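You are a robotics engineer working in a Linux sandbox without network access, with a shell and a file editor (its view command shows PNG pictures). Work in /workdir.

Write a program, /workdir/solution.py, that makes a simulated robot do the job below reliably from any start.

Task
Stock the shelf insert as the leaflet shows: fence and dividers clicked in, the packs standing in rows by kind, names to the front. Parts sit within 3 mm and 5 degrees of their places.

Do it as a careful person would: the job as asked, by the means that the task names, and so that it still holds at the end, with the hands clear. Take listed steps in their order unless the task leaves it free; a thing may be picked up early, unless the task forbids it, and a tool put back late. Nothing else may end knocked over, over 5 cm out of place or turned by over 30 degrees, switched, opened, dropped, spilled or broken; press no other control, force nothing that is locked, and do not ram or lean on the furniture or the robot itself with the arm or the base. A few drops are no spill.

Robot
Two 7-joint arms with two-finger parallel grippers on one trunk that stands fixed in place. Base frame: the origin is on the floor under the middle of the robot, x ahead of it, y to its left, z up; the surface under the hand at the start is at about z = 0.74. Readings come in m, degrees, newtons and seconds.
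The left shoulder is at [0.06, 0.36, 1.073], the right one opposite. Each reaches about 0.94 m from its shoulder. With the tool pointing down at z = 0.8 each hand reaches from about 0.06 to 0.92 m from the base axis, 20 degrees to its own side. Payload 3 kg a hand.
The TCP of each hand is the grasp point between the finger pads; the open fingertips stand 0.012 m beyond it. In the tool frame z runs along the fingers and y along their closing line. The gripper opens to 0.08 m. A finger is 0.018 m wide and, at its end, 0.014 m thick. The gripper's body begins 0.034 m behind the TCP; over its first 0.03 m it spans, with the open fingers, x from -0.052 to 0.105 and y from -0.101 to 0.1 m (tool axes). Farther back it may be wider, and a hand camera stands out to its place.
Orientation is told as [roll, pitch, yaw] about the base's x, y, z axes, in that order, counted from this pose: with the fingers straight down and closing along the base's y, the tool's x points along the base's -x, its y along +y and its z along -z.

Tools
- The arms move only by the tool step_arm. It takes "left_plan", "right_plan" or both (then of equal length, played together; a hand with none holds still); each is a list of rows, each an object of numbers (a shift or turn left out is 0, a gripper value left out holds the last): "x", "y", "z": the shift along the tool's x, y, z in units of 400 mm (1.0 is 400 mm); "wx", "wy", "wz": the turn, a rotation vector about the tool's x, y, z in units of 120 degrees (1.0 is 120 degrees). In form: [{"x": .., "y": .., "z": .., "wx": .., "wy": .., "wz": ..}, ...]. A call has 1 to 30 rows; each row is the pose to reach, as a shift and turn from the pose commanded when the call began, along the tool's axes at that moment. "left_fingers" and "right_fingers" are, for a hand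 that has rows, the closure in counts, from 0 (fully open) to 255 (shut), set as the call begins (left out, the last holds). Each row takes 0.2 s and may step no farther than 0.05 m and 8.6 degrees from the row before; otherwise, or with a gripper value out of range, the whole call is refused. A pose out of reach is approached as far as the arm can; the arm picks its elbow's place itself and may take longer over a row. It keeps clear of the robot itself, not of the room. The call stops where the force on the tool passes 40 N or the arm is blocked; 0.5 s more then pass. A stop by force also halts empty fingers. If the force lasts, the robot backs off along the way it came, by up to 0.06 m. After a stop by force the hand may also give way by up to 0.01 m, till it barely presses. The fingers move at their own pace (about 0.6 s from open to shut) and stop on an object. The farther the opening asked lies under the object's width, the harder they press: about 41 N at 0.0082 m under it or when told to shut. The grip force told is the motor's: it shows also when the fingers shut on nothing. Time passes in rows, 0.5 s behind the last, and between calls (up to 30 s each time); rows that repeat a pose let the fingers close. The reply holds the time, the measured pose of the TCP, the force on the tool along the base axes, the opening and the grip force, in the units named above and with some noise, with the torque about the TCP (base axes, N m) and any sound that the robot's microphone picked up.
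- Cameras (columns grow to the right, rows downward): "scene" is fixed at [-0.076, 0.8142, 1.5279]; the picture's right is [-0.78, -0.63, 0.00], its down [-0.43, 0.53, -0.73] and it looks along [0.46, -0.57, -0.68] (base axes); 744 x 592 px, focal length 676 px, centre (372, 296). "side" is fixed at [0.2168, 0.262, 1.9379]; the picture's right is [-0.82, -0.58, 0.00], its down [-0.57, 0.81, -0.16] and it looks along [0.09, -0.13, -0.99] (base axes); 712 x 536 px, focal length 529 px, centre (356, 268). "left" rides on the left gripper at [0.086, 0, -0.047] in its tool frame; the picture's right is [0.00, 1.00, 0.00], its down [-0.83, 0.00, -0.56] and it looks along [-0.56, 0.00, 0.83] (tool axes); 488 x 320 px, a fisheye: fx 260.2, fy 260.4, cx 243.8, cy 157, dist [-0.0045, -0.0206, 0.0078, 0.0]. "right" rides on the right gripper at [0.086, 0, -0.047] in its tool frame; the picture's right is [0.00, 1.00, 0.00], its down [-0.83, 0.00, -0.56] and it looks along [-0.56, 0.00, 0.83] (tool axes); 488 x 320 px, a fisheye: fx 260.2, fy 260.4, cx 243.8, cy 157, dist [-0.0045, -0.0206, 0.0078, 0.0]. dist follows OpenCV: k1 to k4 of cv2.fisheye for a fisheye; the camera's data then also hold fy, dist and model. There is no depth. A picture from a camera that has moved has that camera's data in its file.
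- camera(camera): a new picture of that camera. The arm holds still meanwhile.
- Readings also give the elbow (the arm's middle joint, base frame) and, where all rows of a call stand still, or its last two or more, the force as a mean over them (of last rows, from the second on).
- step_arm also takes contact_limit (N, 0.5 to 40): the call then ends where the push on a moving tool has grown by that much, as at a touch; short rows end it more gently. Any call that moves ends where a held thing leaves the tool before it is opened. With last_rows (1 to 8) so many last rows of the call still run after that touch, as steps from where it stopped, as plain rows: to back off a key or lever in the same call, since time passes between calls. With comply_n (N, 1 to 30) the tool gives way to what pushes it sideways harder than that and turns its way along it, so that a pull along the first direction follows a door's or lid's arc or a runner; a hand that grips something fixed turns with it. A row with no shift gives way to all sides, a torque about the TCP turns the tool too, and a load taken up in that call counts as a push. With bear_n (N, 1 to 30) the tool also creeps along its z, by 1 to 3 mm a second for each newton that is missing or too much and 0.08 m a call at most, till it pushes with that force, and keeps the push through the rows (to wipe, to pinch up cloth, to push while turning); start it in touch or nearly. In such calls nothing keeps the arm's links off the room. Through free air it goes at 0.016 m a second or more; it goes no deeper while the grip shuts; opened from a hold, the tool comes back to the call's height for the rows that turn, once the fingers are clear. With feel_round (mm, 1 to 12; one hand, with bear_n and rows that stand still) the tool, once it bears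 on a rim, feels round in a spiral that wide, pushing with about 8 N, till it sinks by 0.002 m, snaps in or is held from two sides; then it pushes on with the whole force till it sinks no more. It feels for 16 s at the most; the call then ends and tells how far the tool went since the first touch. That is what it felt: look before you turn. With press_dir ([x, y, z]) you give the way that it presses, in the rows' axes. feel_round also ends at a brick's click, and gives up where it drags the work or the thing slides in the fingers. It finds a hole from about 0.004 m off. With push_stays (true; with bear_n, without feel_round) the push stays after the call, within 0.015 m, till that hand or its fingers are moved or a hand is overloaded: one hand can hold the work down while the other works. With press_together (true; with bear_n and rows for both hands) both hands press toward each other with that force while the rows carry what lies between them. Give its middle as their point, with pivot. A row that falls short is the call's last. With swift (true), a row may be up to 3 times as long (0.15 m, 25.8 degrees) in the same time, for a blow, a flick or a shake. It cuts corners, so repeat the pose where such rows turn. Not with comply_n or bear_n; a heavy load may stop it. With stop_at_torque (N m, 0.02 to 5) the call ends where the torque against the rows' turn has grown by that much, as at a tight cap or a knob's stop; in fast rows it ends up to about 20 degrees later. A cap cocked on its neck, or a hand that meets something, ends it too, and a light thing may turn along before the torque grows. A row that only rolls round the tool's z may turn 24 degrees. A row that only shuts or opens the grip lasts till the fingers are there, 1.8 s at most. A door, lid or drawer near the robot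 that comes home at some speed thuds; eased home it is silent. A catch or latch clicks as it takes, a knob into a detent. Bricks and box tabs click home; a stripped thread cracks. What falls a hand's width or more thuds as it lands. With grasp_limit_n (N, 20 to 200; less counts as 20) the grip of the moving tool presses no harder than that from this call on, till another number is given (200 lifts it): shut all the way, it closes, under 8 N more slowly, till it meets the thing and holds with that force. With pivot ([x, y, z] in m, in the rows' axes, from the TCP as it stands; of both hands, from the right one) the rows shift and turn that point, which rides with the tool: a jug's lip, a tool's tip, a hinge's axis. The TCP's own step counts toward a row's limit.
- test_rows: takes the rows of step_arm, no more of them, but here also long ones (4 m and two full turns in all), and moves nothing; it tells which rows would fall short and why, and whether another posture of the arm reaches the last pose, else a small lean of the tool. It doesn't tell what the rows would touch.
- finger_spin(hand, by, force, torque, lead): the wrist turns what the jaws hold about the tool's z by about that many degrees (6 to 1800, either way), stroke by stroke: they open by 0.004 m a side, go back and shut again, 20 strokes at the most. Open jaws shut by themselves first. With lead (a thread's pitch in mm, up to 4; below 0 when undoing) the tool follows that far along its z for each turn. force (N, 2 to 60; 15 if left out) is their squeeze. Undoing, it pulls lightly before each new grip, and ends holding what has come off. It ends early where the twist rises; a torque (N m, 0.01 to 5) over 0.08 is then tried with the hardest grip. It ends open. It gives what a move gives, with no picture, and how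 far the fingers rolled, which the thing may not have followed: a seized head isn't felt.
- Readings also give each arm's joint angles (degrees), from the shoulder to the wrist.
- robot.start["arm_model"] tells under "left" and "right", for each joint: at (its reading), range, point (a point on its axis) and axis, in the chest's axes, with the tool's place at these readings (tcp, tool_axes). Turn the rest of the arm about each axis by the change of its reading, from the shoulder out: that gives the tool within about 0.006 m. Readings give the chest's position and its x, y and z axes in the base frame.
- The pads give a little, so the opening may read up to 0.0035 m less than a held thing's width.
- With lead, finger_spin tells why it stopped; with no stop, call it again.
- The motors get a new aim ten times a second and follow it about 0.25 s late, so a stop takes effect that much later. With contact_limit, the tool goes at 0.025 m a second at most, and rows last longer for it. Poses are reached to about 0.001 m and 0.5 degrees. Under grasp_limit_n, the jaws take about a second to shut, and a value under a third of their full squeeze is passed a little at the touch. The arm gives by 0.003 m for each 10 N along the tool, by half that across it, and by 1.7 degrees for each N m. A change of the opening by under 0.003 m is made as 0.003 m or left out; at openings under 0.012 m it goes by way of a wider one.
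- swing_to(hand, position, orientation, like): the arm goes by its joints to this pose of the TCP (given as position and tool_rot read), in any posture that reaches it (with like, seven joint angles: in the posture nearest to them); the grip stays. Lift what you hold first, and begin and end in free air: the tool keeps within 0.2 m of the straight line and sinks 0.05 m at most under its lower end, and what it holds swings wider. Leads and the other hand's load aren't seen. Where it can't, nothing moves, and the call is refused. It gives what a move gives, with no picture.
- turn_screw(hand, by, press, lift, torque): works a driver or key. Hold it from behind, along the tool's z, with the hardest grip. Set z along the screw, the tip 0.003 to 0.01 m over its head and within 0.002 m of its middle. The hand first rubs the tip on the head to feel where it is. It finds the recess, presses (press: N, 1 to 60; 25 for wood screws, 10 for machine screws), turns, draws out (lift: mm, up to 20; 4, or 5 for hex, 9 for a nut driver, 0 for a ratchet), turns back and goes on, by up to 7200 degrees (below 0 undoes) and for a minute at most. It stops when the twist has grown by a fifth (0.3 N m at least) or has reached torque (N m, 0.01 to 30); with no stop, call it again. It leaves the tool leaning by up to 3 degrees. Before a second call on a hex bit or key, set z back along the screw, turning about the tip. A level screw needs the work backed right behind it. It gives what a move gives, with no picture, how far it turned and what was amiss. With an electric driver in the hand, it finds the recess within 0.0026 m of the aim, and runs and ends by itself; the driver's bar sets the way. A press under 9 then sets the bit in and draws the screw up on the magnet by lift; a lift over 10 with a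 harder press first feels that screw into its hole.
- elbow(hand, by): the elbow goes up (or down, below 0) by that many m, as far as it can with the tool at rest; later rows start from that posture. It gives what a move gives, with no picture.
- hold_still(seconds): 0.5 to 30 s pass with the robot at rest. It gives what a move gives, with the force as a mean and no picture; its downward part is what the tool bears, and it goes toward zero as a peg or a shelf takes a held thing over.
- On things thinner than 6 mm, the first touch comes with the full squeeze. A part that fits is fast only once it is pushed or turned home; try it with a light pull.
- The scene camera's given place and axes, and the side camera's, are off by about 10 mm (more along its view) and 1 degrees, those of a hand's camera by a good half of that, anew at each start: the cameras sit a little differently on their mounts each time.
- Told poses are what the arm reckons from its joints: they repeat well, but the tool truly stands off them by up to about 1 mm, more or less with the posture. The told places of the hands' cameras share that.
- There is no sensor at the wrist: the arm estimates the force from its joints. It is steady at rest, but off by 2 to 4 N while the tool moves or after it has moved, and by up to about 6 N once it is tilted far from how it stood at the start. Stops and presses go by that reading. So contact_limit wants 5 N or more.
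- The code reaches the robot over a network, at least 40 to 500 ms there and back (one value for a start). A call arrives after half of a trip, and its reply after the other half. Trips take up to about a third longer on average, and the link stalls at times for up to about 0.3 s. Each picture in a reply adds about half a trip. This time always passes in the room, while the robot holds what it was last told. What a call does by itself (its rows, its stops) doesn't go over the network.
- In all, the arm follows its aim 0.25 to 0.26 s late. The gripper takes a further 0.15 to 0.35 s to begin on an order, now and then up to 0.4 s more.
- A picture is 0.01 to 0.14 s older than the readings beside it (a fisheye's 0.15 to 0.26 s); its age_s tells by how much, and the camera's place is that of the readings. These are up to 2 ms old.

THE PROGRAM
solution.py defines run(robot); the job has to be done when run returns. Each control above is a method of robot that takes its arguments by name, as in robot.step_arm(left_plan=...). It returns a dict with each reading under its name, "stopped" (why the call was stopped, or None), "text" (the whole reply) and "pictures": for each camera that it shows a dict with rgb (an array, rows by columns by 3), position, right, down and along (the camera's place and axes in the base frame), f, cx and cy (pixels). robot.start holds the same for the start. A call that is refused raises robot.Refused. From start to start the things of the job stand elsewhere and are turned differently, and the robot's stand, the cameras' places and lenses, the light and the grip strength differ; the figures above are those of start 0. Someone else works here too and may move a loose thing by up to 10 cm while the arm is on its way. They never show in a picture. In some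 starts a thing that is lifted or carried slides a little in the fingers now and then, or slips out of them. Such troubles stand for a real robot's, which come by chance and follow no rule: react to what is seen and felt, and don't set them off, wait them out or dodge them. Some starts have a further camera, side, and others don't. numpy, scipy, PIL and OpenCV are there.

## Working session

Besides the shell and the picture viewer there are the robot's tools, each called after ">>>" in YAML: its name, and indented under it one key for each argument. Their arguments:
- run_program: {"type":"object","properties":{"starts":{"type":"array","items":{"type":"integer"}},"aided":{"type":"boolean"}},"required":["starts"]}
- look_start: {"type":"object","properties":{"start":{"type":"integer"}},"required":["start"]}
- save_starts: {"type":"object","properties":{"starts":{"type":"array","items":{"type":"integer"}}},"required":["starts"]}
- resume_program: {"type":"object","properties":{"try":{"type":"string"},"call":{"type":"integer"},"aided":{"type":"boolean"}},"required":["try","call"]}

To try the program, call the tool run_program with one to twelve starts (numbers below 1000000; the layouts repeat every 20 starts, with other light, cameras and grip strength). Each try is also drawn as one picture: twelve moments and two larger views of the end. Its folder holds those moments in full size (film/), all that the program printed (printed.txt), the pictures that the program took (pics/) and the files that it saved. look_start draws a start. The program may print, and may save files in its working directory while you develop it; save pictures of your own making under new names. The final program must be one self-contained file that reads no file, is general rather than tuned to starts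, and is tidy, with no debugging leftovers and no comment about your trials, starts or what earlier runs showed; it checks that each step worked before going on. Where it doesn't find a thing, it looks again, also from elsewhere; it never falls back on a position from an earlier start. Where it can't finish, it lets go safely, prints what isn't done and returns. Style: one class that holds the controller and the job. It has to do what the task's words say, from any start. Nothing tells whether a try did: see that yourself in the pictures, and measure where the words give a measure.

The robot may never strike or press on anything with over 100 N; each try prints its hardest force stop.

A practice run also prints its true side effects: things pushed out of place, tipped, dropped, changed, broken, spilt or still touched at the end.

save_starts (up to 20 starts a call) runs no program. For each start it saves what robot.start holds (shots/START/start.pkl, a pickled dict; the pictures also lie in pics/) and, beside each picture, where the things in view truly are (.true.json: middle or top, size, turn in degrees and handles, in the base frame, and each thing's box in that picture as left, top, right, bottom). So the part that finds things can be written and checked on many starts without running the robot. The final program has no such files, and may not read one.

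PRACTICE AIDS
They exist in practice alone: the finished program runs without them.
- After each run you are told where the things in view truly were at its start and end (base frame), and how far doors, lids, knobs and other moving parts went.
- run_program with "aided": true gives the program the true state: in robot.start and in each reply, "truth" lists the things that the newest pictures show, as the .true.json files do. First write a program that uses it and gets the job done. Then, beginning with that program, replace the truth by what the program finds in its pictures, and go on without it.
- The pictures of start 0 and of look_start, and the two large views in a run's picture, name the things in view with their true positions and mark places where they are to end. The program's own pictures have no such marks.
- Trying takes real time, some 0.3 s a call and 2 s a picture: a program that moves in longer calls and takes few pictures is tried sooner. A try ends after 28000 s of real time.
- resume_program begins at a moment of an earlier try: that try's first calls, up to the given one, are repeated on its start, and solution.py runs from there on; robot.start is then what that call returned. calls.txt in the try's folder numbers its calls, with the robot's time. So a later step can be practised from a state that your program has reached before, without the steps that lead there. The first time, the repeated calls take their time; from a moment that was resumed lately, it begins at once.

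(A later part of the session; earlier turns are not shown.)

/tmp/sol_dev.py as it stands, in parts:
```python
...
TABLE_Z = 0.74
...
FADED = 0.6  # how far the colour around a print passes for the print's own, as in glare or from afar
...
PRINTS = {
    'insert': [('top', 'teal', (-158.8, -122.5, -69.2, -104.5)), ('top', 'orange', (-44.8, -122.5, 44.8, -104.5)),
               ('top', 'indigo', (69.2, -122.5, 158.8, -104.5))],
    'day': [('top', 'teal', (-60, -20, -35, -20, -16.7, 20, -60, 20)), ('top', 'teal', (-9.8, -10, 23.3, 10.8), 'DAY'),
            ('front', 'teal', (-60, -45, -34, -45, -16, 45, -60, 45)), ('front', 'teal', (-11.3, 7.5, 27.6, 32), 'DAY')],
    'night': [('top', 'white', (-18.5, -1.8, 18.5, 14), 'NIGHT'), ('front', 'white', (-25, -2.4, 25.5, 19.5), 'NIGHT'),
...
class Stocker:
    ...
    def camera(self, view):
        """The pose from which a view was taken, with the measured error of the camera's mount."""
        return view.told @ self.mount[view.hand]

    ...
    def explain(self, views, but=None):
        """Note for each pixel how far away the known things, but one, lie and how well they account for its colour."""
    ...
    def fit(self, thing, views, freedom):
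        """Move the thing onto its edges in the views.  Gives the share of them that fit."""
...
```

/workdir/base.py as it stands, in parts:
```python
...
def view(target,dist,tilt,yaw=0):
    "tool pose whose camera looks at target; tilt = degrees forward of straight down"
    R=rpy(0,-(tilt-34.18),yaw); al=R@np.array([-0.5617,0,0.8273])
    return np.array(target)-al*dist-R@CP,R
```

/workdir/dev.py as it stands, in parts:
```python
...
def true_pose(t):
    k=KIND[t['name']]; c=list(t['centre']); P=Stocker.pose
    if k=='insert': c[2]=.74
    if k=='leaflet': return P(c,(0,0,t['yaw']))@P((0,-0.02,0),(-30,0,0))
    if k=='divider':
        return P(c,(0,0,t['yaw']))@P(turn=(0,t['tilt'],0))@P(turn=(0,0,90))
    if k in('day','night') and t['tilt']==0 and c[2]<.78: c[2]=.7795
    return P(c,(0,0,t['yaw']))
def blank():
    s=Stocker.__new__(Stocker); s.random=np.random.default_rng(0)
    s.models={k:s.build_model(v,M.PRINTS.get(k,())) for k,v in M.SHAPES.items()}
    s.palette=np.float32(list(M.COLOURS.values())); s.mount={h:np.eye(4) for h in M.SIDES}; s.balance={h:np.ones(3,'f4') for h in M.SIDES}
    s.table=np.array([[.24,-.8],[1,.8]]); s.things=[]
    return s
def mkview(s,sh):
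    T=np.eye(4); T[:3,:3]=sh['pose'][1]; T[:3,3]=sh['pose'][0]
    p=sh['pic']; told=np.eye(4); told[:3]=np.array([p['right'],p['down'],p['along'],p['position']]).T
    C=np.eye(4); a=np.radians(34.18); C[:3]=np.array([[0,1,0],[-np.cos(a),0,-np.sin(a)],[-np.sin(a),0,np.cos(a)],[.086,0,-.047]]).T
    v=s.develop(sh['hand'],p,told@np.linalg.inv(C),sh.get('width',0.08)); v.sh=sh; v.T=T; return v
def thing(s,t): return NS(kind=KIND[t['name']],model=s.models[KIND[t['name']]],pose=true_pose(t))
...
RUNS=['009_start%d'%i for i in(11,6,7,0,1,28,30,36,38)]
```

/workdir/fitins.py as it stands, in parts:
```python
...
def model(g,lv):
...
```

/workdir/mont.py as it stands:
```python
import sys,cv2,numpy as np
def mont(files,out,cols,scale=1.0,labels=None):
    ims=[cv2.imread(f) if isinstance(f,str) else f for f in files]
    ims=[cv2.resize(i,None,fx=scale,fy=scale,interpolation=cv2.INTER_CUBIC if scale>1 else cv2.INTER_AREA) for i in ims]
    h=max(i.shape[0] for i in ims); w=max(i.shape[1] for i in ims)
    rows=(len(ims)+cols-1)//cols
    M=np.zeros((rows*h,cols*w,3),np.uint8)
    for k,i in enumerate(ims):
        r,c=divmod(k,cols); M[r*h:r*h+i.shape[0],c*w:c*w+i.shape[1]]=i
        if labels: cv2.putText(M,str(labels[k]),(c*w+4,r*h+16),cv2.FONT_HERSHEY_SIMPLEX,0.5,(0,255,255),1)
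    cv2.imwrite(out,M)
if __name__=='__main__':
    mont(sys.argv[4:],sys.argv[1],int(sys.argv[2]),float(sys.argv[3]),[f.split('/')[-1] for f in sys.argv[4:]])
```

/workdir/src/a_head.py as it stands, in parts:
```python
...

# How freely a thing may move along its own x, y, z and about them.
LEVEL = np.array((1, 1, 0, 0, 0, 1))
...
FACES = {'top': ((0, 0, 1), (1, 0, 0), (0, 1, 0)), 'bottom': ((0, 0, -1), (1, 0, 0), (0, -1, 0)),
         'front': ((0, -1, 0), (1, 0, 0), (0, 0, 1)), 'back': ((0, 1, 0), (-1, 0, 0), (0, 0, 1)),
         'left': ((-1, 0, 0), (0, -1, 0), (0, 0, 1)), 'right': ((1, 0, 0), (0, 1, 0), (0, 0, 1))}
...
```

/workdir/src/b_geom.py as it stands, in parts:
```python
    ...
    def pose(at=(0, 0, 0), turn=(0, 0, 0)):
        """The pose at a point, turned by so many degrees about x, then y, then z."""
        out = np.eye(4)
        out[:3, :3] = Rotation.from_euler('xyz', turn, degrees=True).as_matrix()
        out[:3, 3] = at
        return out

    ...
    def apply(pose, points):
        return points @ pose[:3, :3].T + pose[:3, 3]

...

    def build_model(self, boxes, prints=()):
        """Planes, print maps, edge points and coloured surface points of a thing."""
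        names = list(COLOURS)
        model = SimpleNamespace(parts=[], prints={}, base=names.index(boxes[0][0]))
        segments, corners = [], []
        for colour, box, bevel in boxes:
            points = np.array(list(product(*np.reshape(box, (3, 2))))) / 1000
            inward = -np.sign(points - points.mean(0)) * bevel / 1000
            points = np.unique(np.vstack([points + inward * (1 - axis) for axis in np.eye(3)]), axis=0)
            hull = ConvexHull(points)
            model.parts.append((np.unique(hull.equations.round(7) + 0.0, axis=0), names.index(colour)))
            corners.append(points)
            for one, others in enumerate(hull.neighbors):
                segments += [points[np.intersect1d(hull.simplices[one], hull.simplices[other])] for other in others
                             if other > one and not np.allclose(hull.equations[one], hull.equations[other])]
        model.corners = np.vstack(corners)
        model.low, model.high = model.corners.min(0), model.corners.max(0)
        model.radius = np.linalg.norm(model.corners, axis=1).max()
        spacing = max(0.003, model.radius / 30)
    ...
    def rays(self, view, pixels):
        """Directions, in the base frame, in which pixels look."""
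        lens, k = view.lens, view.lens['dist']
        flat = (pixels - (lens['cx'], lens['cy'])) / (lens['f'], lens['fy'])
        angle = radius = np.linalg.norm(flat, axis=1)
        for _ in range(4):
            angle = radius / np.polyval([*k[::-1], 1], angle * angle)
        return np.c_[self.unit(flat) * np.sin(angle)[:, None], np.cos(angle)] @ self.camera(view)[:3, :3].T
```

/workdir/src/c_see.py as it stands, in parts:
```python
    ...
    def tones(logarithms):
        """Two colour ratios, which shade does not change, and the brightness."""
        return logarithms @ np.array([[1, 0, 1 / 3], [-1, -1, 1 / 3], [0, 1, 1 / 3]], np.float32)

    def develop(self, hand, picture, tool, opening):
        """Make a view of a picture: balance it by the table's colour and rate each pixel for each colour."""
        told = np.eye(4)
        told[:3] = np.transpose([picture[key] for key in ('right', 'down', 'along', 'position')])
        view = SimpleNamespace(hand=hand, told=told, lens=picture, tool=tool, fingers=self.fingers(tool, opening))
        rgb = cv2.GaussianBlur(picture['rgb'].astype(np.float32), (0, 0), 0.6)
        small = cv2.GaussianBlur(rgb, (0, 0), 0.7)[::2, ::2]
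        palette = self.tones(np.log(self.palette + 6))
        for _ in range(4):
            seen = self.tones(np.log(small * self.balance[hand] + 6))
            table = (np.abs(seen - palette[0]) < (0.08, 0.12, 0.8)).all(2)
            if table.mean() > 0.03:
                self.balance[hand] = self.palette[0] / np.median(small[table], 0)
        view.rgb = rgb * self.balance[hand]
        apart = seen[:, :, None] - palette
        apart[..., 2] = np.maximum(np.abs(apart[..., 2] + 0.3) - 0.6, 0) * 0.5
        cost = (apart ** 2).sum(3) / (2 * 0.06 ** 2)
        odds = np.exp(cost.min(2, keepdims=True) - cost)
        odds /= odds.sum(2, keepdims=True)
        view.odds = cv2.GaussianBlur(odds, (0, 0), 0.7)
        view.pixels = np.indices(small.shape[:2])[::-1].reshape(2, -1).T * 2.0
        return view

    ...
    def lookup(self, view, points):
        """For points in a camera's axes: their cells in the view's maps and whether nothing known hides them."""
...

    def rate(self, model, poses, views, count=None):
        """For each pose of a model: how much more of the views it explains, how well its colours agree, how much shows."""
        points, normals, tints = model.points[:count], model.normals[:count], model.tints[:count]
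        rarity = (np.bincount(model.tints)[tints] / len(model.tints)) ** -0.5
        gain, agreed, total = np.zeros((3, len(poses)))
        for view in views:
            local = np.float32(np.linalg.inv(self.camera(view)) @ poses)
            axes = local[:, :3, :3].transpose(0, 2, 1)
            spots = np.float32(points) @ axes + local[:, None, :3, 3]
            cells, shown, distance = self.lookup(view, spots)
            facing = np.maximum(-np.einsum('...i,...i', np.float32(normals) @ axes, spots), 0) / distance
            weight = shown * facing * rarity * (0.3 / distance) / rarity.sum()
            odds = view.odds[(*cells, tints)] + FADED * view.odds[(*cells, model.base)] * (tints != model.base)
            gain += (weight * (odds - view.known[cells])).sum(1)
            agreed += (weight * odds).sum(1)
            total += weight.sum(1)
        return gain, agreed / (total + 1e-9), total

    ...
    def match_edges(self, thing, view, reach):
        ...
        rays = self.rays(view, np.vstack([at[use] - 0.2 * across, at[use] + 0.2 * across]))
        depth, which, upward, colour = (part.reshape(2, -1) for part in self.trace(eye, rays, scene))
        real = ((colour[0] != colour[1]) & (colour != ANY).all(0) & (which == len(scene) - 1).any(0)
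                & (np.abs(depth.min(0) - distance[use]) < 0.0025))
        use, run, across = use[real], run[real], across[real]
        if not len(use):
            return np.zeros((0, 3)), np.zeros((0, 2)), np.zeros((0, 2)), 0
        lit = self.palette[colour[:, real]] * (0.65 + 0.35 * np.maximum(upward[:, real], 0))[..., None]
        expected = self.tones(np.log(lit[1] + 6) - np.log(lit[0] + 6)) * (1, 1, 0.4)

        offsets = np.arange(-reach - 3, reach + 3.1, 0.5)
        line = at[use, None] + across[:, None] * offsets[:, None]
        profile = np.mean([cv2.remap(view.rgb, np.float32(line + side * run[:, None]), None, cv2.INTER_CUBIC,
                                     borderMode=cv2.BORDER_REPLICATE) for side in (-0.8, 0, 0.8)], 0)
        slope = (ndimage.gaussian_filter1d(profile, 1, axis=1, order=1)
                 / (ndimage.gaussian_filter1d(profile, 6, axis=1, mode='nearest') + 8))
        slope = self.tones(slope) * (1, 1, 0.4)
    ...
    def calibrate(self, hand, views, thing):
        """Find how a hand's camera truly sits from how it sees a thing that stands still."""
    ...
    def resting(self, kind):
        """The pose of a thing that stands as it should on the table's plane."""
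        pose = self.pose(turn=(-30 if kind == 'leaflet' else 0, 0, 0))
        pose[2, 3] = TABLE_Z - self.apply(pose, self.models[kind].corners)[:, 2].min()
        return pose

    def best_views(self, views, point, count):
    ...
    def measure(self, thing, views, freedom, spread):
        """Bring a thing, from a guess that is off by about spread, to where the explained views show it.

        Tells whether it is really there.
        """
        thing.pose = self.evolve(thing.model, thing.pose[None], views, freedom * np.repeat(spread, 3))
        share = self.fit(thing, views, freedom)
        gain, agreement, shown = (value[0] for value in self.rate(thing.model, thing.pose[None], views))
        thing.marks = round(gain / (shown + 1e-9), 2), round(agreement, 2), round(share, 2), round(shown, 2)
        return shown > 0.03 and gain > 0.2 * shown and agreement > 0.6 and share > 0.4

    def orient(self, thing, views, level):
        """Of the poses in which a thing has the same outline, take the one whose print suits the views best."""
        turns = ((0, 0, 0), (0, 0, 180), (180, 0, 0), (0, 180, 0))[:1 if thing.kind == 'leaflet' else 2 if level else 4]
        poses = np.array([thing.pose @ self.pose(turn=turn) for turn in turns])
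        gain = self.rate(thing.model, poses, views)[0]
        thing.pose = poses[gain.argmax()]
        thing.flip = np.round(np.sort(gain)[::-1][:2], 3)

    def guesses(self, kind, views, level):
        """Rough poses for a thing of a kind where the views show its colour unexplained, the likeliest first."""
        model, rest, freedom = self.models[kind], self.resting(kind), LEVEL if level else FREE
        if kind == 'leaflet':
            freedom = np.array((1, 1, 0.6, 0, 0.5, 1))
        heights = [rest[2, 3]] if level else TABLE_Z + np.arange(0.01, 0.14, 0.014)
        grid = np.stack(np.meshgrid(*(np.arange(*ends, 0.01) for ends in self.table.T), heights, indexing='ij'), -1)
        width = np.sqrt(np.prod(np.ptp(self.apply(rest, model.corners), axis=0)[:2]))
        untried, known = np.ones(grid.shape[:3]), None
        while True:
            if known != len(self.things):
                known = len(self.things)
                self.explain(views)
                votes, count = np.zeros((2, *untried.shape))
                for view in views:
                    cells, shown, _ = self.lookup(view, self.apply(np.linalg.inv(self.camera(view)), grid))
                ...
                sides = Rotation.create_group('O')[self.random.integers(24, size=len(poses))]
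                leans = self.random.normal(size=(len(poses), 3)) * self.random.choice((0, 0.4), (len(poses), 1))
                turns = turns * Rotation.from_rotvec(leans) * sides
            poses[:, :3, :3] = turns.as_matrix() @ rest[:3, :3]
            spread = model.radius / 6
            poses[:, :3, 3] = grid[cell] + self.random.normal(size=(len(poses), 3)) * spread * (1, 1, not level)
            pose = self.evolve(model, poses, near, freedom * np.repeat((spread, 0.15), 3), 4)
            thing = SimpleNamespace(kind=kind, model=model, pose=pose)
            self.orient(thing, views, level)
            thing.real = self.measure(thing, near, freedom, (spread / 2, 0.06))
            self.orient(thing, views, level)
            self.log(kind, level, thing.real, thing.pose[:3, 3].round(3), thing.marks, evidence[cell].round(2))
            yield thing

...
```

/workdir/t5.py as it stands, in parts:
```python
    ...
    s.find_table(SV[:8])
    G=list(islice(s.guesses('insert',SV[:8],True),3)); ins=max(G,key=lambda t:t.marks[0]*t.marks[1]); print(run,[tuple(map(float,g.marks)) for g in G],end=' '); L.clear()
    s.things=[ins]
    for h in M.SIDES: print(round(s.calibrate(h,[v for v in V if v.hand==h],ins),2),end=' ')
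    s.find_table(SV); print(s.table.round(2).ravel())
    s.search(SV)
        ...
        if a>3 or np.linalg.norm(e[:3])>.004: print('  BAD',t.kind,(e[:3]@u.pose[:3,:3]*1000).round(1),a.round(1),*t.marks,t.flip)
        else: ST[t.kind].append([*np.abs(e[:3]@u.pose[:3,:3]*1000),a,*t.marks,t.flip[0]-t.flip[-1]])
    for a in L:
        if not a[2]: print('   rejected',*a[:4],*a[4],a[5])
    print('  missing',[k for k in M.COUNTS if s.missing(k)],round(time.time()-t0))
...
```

View /workdir/v/m.png

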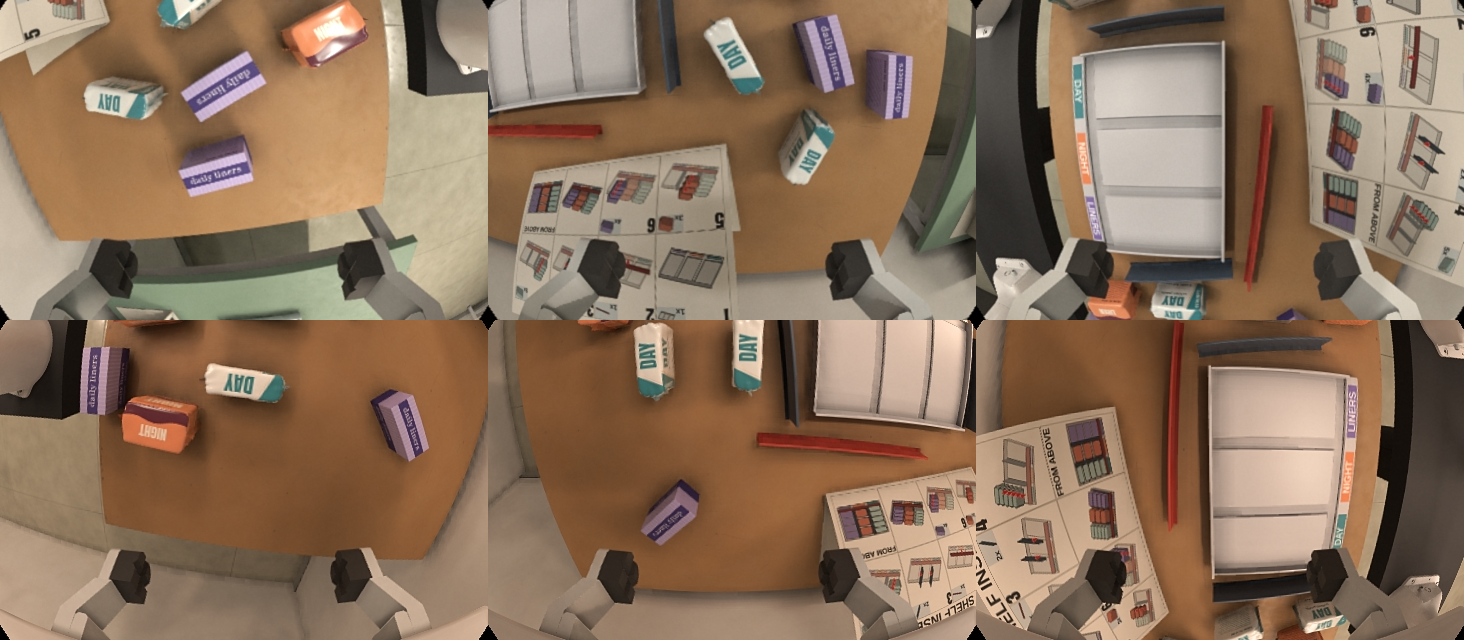

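```bash
cd /workdir; python - <<'E'
p='src/c_see.py'; s=open(p).read()
s=s.replace("""        for _ in range(4):
            seen = self.tones""","""        if hand not in self.balance:
            warmth = np.log((small[..., 0] + 6) / (small[..., 2] + 6))
            self.balance[hand] = self.palette[0] / np.median(small[warmth > np.percentile(warmth, 75)], 0)
        for _ in range(4):
            seen = self.tones""")
s=s.replace("def rate(self, model, poses, views, count=None):","def rate(self, model, poses, views, count=None, faded=FADED):").replace("+ FADED * view.odds[(*cells, model.base)]","+ faded * view.odds[(*cells, model.base)]")
a=s.index("    def orient("); b=s.index("    def guesses(")
s=s[:a]+'''    def orient(self, thing, views, level):
        """Of the poses in which a thing has the same outline, take the one whose print suits the views best.

        Gives the margin by which it does.
        """
        turns = ((0, 0, 0), (0, 0, 180), (180, 0, 0), (0, 180, 0))[:2 if level else 4]
        poses = np.array([thing.pose @ self.pose(turn=turn) for turn in turns])
        gain = self.rate(thing.model, poses, views, faded=0)[0]
        thing.pose = poses[gain.argmax()]
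        thing.flip = np.ptp(np.sort(gain)[-2:])
        return np.ptp(np.sort(gain)[-2:])

'''+s[b:]
s=s.replace("""        if kind == 'leaflet':
            freedom = np.array((1, 1, 0.6, 0, 0.5, 1))
""","")
s=s.replace("""            self.orient(thing, views, level)
            thing.real = self.measure(thing, near, freedom, (spread / 2, 0.06))
            self.orient(thing, views, level)
""","""            self.orient(thing, views, level)
            thing.real = self.measure(thing, near, freedom, (spread / 2, 0.06))
            self.orient(thing, views, level)
""")
s=s.replace("""        gain = self.rate(thing.model, poses, views, faded=0)[0]""","""        gain = self.rate(thing.model, poses, views, faded=0)[0]""")
# the leaflet is modelled standing, so that it is level like everything else
s=s.replace("""        pose = self.pose(turn=(-30 if kind == 'leaflet' else 0, 0, 0))
        pose[2, 3] = TABLE_Z - self.apply(pose, self.models[kind].corners)[:, 2].min()
        return pose
""","""        return self.pose((0, 0, TABLE_Z - self.models[kind].low[2]))
""")
s=s.replace("width = np.sqrt(np.prod(np.ptp(self.apply(rest, model.corners), axis=0)[:2]))","width = np.sqrt(np.prod((model.high - model.low)[:2]))")
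open(p,'w').write(s)
p='src/b_geom.py'; s=open(p).read()
s=s.replace("def build_model(self, boxes, prints=()):","def build_model(self, boxes, prints=(), lean=0):")
s=s.replace("            hull = ConvexHull(points)\n","            points = self.apply(self.pose(turn=(lean, 0, 0)), points)\n            hull = ConvexHull(points)\n")
open(p,'w').write(s)
s=open('dev.py').read()
s=s.replace("M.PRINTS.get(k,()))","M.PRINTS.get(k,()),-30*(k=='leaflet'))").replace("s.balance={h:np.ones(3,'f4') for h in M.SIDES}","s.balance={}").replace("@P((0,-0.02,0),(-30,0,0))","@P((0,-0.02,0))")
open('dev.py','w').write(s)
s=open('t5.py').read()
s=s.replace("""    s.things=[ins]
    for h in M.SIDES: print(round(s.calibrate(h,[v for v in V if v.hand==h],ins),2),end=' ')
""","""    s.things=[ins]; P0=ins.pose
    for fl in(0,180):
        ins.pose=P0@s.pose(turn=(0,0,fl)); s.mount={h:np.eye(4) for h in M.SIDES}
        sh=[round(float(s.calibrate(h,[v for v in V if v.hand==h],ins)),2) for h in M.SIDES]; print(sh,end=' ')
        if min(sh)>.65: break
""").replace("t.flip[0]-t.flip[-1]","t.flip").replace("if not a[2]: print","if not a[2] and a[4][2]>.25: print").replace("[tuple(map(float,g.marks)) for g in G]","''")
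open('t5.py','w').write(s)
E
export OMP_NUM_THREADS=1 OPENBLAS_NUM_THREADS=1; python t5.py 01234 > /tmp/o1 2>&1 & sleep 2; python t5.py 5678 > /tmp/o2 2>&1; wait; cat /tmp/o1 /tmp/o2
```

```text
009_start11  [0.88, 0.9] [ 0.3  -0.69  1.03  0.7 ]
   leaflet [0.842 0.034 0.873] [0. 0. 1.] 0.68 0.89 0.71 0.69
  missing [] 16
009_start6  [0.89, 0.84] [ 0.3  -0.6   1.03  0.79]
   leaflet [0.827 0.112 0.873] [0. 0. 1.] 0.71 0.9 0.82 0.85
  BAD liner [-0.8 -0.4  0. ] 179.8 0.82 0.84 0.96 0.99 0.03955336335864246
  missing [] 15
009_start7  [0.85, 0.85] [ 0.25 -0.65  0.99  0.75]
   leaflet [0.775 0.092 0.873] [0. 0. 1.] 0.73 0.88 0.77 0.82
  BAD liner [1.1 0.2 0. ] 179.9 0.83 0.85 0.99 0.86 0.013128455152975449
  missing [] 15
009_start0  [0.91, 0.86] [ 0.25 -0.65  0.98  0.75]
   leaflet [ 0.751 -0.033  0.873] [0. 0. 1.] 0.74 0.88 0.79 1.02
  BAD liner [ 0.  -0.7  0. ] 179.7 0.76 0.79 0.95 0.73 0.0012512500507810276
   rejected day True False [ 0.721 -0.226  0.78 ] 0.65 0.79 0.36 0.29 0.63
   rejected day True False [ 0.721 -0.226  0.78 ] 0.65 0.79 0.36 0.3 0.53
   rejected divider True False [0.445 0.254 0.766] 0.72 0.81 0.33 0.93 0.61
   rejected divider True False [0.445 0.254 0.766] 0.64 0.77 0.33 1.06 0.59
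   rejected divider True False [0.445 0.254 0.766] 0.64 0.77 0.33 1.06 0.56
   rejected divider True False [0.445 0.254 0.766] 0.72 0.81 0.33 0.93 0.53
  missing [] 17
009_start1  [0.86, 0.86] [ 0.35 -0.69  1.08  0.7 ]
   leaflet [ 0.897 -0.063  0.873] [0. 0. 1.] 0.71 0.89 0.73 0.64
  missing [] 15
insert 5 max err [1.7 1.8 0.  0.1] min marks [0.78  0.83  0.18  1.17  0.162] med [0.79 0.84 0.33 1.21 0.22]
fence 5 max err [0.6 1.1 0.  0.4] min marks [0.76 0.79 0.88 0.89 0.  ] med [0.77 0.79 0.92 0.95 0.  ]
liner 17 max err [1.6 2.1 0.  0.8] min marks [0.66  0.68  0.81  0.72  0.017] med [0.8  0.83 0.97 0.98 0.05]
night 15 max err [1.6 1.3 0.  1.2] min marks [0.49  0.69  0.43  0.74  0.319] med [0.63 0.77 0.55 1.04 0.41]
day 25 max err [1.7 2.2 0.  1.6] min marks [0.68  0.74  0.59  0.78  0.134] med [0.81 0.85 0.72 0.98 0.35]
divider 10 max err [1.  2.5 0.9 0.4] min marks [0.65 0.74 0.85 0.81 0.  ] med [0.74 0.81 0.92 0.94 0.  ]
009_start28  [0.89, 0.89] [ 0.2  -0.69  0.98  0.7 ]
   leaflet [0.762 0.098 0.873] [0. 0. 1.] 0.73 0.87 0.75 0.87
  missing [] 16
009_start30  [0.89, 0.86] [ 0.25 -0.64  0.98  0.75]
   leaflet [0.802 0.001 0.873] [0. 0. 1.] 0.7 0.88 0.79 0.8
   rejected day True False [ 0.764 -0.187  0.78 ] 0.6 0.78 0.34 0.28 0.6
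  missing [] 15
009_start36  [0.92, 0.86] [ 0.4  -0.79  1.12  0.6 ]
   leaflet [ 0.95  -0.148  0.873] [0. 0. 1.] 0.56 0.79 0.55 0.47
  BAD day [-351.   123.9   -6.3] 146.3 0.81 0.89 0.48 0.45 0.026520803287645278
  missing [] 16
009_start38  [0.93, 0.84] [ 0.4  -0.6   1.12  0.8 ]
   leaflet [0.929 0.096 0.873] [0. 0. 1.] 0.73 0.89 0.74 0.54
  BAD liner [0.7 0.4 0. ] 179.8 0.75 0.79 0.96 0.62 0.016021974458709398
  missing [] 14
insert 4 max err [1.2 0.9 0.  0.1] min marks [0.76  0.81  0.2   0.99  0.111] med [0.79 0.82 0.22 1.14 0.16]
fence 4 max err [0.5 1.4 0.  0.8] min marks [0.77 0.8  0.92 0.85 0.  ] med [0.78 0.8  0.96 0.92 0.  ]
liner 15 max err [1.9 1.6 0.  0.7] min marks [0.67  0.74  0.81  0.62  0.005] med [0.79 0.81 0.93 0.94 0.04]
night 12 max err [2.1 1.5 0.  1.7] min marks [0.48  0.68  0.43  0.87  0.181] med [0.55 0.72 0.52 1.04 0.43]
day 19 max err [1.6 1.5 0.  2.3] min marks [0.68  0.76  0.56  0.71  0.059] med [0.77 0.83 0.72 1.02 0.31]
divider 8 max err [1.5 1.9 0.  0.4] min marks [0.57 0.71 0.8  0.73 0.  ] med [0.69 0.78 0.91 0.86 0.  ]
```

```bash
cd /workdir; python - <<'E'
p='src/c_see.py'; s=open(p).read()
s=s.replace("def rate(self, model, poses, views, count=None, faded=FADED):","def rate(self, model, poses, views, count=None):").replace("+ faded * view.odds[(*cells, model.base)]","+ FADED * view.odds[(*cells, model.base)]")
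s=s.replace("        view.rgb = rgb * self.balance[hand]\n","        view.rgb, view.tones = rgb * self.balance[hand], seen\n")
a=s.index("    def orient("); b=s.index("    def guesses(")
s=s[:a]+'''    def read_print(self, model, pose, views):
        """How much of a model's print the views show at a pose, and how much they would if it were there."""
        ink = self.tones(np.log(self.palette[model.tints] + 6)) * TONE_WEIGHTS
        read = due = 0
        for view in views:
            local = np.linalg.inv(self.camera(view)) @ pose
            spots = self.apply(local, model.points)
            cells, shown, distance = self.lookup(view, spots)
            facing = -((model.normals @ local[:3, :3].T) * spots).sum(1) / distance
            for normal, _, _ in FACES.values():
                on = shown & (facing > 0.2) & (model.normals @ normal > 0.95)
                if on.sum() > 20:
                    pattern = ink[on] - ink[on].mean(0)
                    weight = (facing[on] * 0.3 / distance[on]).mean() / 100
                    read += weight * (pattern * view.tones[cells][on] * TONE_WEIGHTS).sum()
                    due += weight * (pattern ** 2).sum()
        return read, due

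    def orient(self, thing, views, level):
        """Of the poses in which a pack has the same outline, take the one whose print suits the views best.

        Gives the margin by which it does.
        """
        if thing.kind not in LANES:
            return np.inf
        turns = ((0, 0, 0), (0, 0, 180), (180, 0, 0), (0, 180, 0))[:2 if level else 4]
        poses = [thing.pose @ self.pose(turn=turn) for turn in turns]
        marks = [np.dot(self.read_print(thing.model, pose, views), (1, -0.35)) for pose in poses]
        thing.pose = poses[np.argmax(marks)]
        thing.flip = np.ptp(np.sort(marks)[-2:])
        return np.ptp(np.sort(marks)[-2:])

'''+s[b:]
s=s.replace("* (1, 1, 0.4)","* TONE_WEIGHTS")
s=s.replace("""        thing.marks = round(gain / (shown + 1e-9), 2), round(agreement, 2), round(share, 2), round(shown, 2)
        return shown > 0.03 and gain > 0.2 * shown and agreement > 0.6 and share > 0.4
""","""        read, due = self.read_print(thing.model, thing.pose, views)
        thing.marks = round(gain / (shown + 1e-9), 2), round(agreement, 2), round(share, 2), round(shown, 2), round(read / (due + 1e-9), 2)
        return (shown > 0.03 and gain > 0.2 * shown and agreement > 0.55 and read >= 0.2 * due
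                and share > EDGE_SHARES.get(thing.kind, 0.62))
""")
open(p,'w').write(s)
p='src/a_head.py'; s=open(p).read()
s=s.replace("# How freely a thing","""TONE_WEIGHTS = (1, 1, 0.4)
EDGE_SHARES = {'day': 0.42, 'night': 0.33}  # soft packs keep less closely to their model's edges

# The lanes: offset along the insert's x and distance from pack to pack.
LANES = {'day': (-0.114, 0.0411), 'night': (0, 0.0672), 'liner': (0.114, 0.0512)}

# How freely a thing""")
open(p,'w').write(s)
s=open('t5.py').read()
s=s.replace("t.flip","getattr(t,'flip',0)")
open('t5.py','w').write(s)
E
export OMP_NUM_THREADS=1 OPENBLAS_NUM_THREADS=1; python t5.py 01234 > /tmp/o1 2>&1 & sleep 2; python t5.py 5678 > /tmp/o2 2>&1; wait; cat /tmp/o1 /tmp/o2
```

```text
009_start11  [0.32, 0.34] [0.88, 0.9] [ 0.3  -0.69  1.03  0.7 ]
   leaflet [0.842 0.034 0.873] [0. 0. 1.] 0.68 0.89 0.71 0.69 0.0
  missing [] 16
009_start6  [0.3, 0.26] [0.89, 0.84] [ 0.3  -0.6   1.03  0.79]
   leaflet [0.827 0.112 0.873] [0. 0. 1.] 0.71 0.9 0.82 0.85 0.0
  missing [] 17
009_start7  [0.34, 0.33] [0.85, 0.85] [ 0.25 -0.65  0.99  0.75]
   leaflet [0.775 0.092 0.873] [0. 0. 1.] 0.73 0.88 0.77 0.82 0.0
  missing [] 17
009_start0  [0.35, 0.32] [0.91, 0.86] [ 0.25 -0.65  0.98  0.75]
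   leaflet [ 0.751 -0.033  0.873] [0. 0. 1.] 0.74 0.88 0.79 1.02 0.0
  BAD liner [1.2 0.  0. ] 179.9 0.82 0.84 0.91 1.08 0.57 0.036151900107340235
  BAD liner [1.5 0.7 0. ] 179.9 0.65 0.66 0.79 1.03 0.37 0.0278523212913329
   rejected day True False [ 0.721 -0.226  0.78 ] 0.65 0.79 0.36 0.29 -0.04 0.63
   rejected day True False [ 0.71  -0.224  0.78 ] 0.57 0.76 0.38 0.31 0.05 0.53
   rejected divider True False [0.445 0.254 0.766] 0.72 0.81 0.33 0.93 0.0 0.61
   rejected divider True False [0.445 0.254 0.766] 0.64 0.77 0.33 1.06 0.0 0.56
   rejected divider True False [0.445 0.254 0.766] 0.72 0.81 0.33 0.93 0.0 0.53
  missing [] 20
009_start1  [0.86, 0.86] [ 0.35 -0.69  1.08  0.7 ]
   leaflet [ 0.897 -0.063  0.873] [0. 0. 1.] 0.71 0.89 0.73 0.64 0.0
  BAD liner [-1.4 -0.3  0. ] 179.8 0.82 0.83 0.86 0.98 0.5 0.05422311782775702
  missing [] 15
insert 5 max err [1.7 1.8 0.  0.1] min marks [0.76 0.79 0.19 1.2  0.05 0.  ] med [0.77 0.8  0.22 1.31 0.08 0.  ]
fence 5 max err [0.6 1.1 0.  0.4] min marks [0.76 0.79 0.87 0.89 0.   0.  ] med [0.77 0.79 0.92 0.95 0.   0.  ]
liner 17 max err [1.6 2.1 0.  0.8] min marks [0.75  0.79  0.88  0.72  0.51  0.007] med [0.8  0.83 0.97 0.94 0.6  0.06]
night 15 max err [1.6 1.3 0.  1.2] min marks [0.49  0.69  0.43  0.74  0.54  0.502] med [0.63 0.77 0.55 1.04 0.66 0.7 ]
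day 25 max err [1.7 2.2 0.  1.6] min marks [0.68  0.74  0.6   0.78  0.56  0.234] med [0.81 0.85 0.72 0.98 0.74 0.37]
divider 10 max err [1.  2.6 0.9 0.5] min marks [0.65 0.74 0.85 0.81 0.   0.  ] med [0.74 0.81 0.92 0.94 0.   0.  ]
009_start28  [0.36, 0.36] [0.89, 0.89] [ 0.2  -0.69  0.98  0.7 ]
   leaflet [0.762 0.098 0.873] [0. 0. 1.] 0.73 0.87 0.75 0.87 0.0
  missing [] 17
009_start30  [0.34, 0.32] [0.89, 0.86] [ 0.25 -0.64  0.98  0.75]
   leaflet [0.802 0.001 0.873] [0. 0. 1.] 0.7 0.88 0.78 0.8 0.0
   rejected day True False [ 0.764 -0.188  0.78 ] 0.6 0.78 0.34 0.28 -0.01 0.6
  missing [] 17
009_start36  [0.92, 0.86] [ 0.4  -0.79  1.12  0.6 ]
   leaflet [ 0.962 -0.083  0.873] [0. 0. 1.] 0.7 0.88 0.74 0.41 0.0
   rejected leaflet True False [ 0.95  -0.148  0.873] 0.56 0.79 0.55 0.47 0.0 0.47
   rejected day True False [ 0.943 -0.279  0.78 ] 0.53 0.75 0.3 0.2 -0.06 0.58
  missing [] 16
009_start38  [0.93, 0.84] [ 0.4  -0.6   1.12  0.8 ]
   leaflet [0.929 0.096 0.873] [0. 0. 1.] 0.73 0.89 0.74 0.54 0.0
  BAD liner [-1.3  0.3  0. ] 179.5 0.71 0.73 0.79 1.0 0.43 0.003247423641052752
  missing [] 16
insert 4 max err [1.2 0.9 0.  0.1] min marks [0.73 0.77 0.16 0.99 0.05 0.  ] med [0.78 0.8  0.2  1.25 0.15 0.  ]
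fence 4 max err [0.5 1.4 0.  0.8] min marks [0.77 0.8  0.91 0.85 0.   0.  ] med [0.78 0.8  0.96 0.92 0.   0.  ]
liner 15 max err [1.9 1.6 0.  0.7] min marks [0.67  0.74  0.82  0.62  0.49  0.014] med [0.79 0.81 0.93 0.94 0.58 0.06]
night 12 max err [2.1 1.5 0.  1.7] min marks [0.48  0.68  0.43  0.87  0.52  0.382] med [0.55 0.72 0.51 1.04 0.66 0.72]
day 20 max err [1.6 1.5 0.  2.3] min marks [0.68  0.75  0.57  0.71  0.45  0.115] med [0.78 0.83 0.7  1.02 0.68 0.31]
divider 8 max err [1.5 1.9 0.  0.4] min marks [0.57 0.71 0.8  0.73 0.   0.  ] med [0.69 0.78 0.91 0.86 0.   0.  ]
```

```bash
cd /workdir; cat > t6.py <<'E'
from dev import *
from mont import mont
ims=[]
for run in RUNS:
    s=blank(); D=pickle.load(open(f'runs/{run}/shots.pkl','rb'))
    S=[x for x in D['shots'] if x['tag']=='orbit' and 'liner' in x['of']['name']]
    if not S: continue
    s.mount=pickle.load(open(f'runs/{run}/mount.pkl','rb'))
    for h in M.SIDES: mkview(s,[x for x in D['shots'] if x['hand']==h][0])
    for x in S[:8:2]+S[8:12]:
        v=mkview(s,x); t=thing(s,x['of']); s.things=[]; s.explain([v]); s.fit(t,[v],M.LEVEL)
        print(np.round(s.read_print(t.model,t.pose,[v]),3),np.round(s.read_print(t.model,t.pose@s.pose(turn=(0,0,180)),[v]),3))
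        ims.append(v.rgb.clip(0,255).astype('u1')[60:240,140:350,::-1])
mont(ims[:16],'v/m.png',4,1.6)
E
python t6.py
```

```text
[0.163 0.214] [0.163 0.214]
[0.141 0.206] [0.142 0.231]
[0.14  0.206] [0.143 0.247]
[0.282 0.328] [0.056 0.09 ]
[0.138 0.197] [0.138 0.197]
[0.163 0.197] [0.163 0.197]
[0.162 0.197] [0.162 0.197]
[0.152 0.197] [0.152 0.197]
[0.12  0.152] [0.132 0.296]
[0.228 0.296] [0.103 0.148]
[0.225 0.293] [0.108 0.15 ]
[0.082 0.149] [0.093 0.296]
[0.126 0.18 ] [0.13  0.268]
[0.125 0.189] [0.125 0.189]
[0.194 0.23 ] [0.17  0.187]
[0.158 0.188] [0.158 0.188]
```

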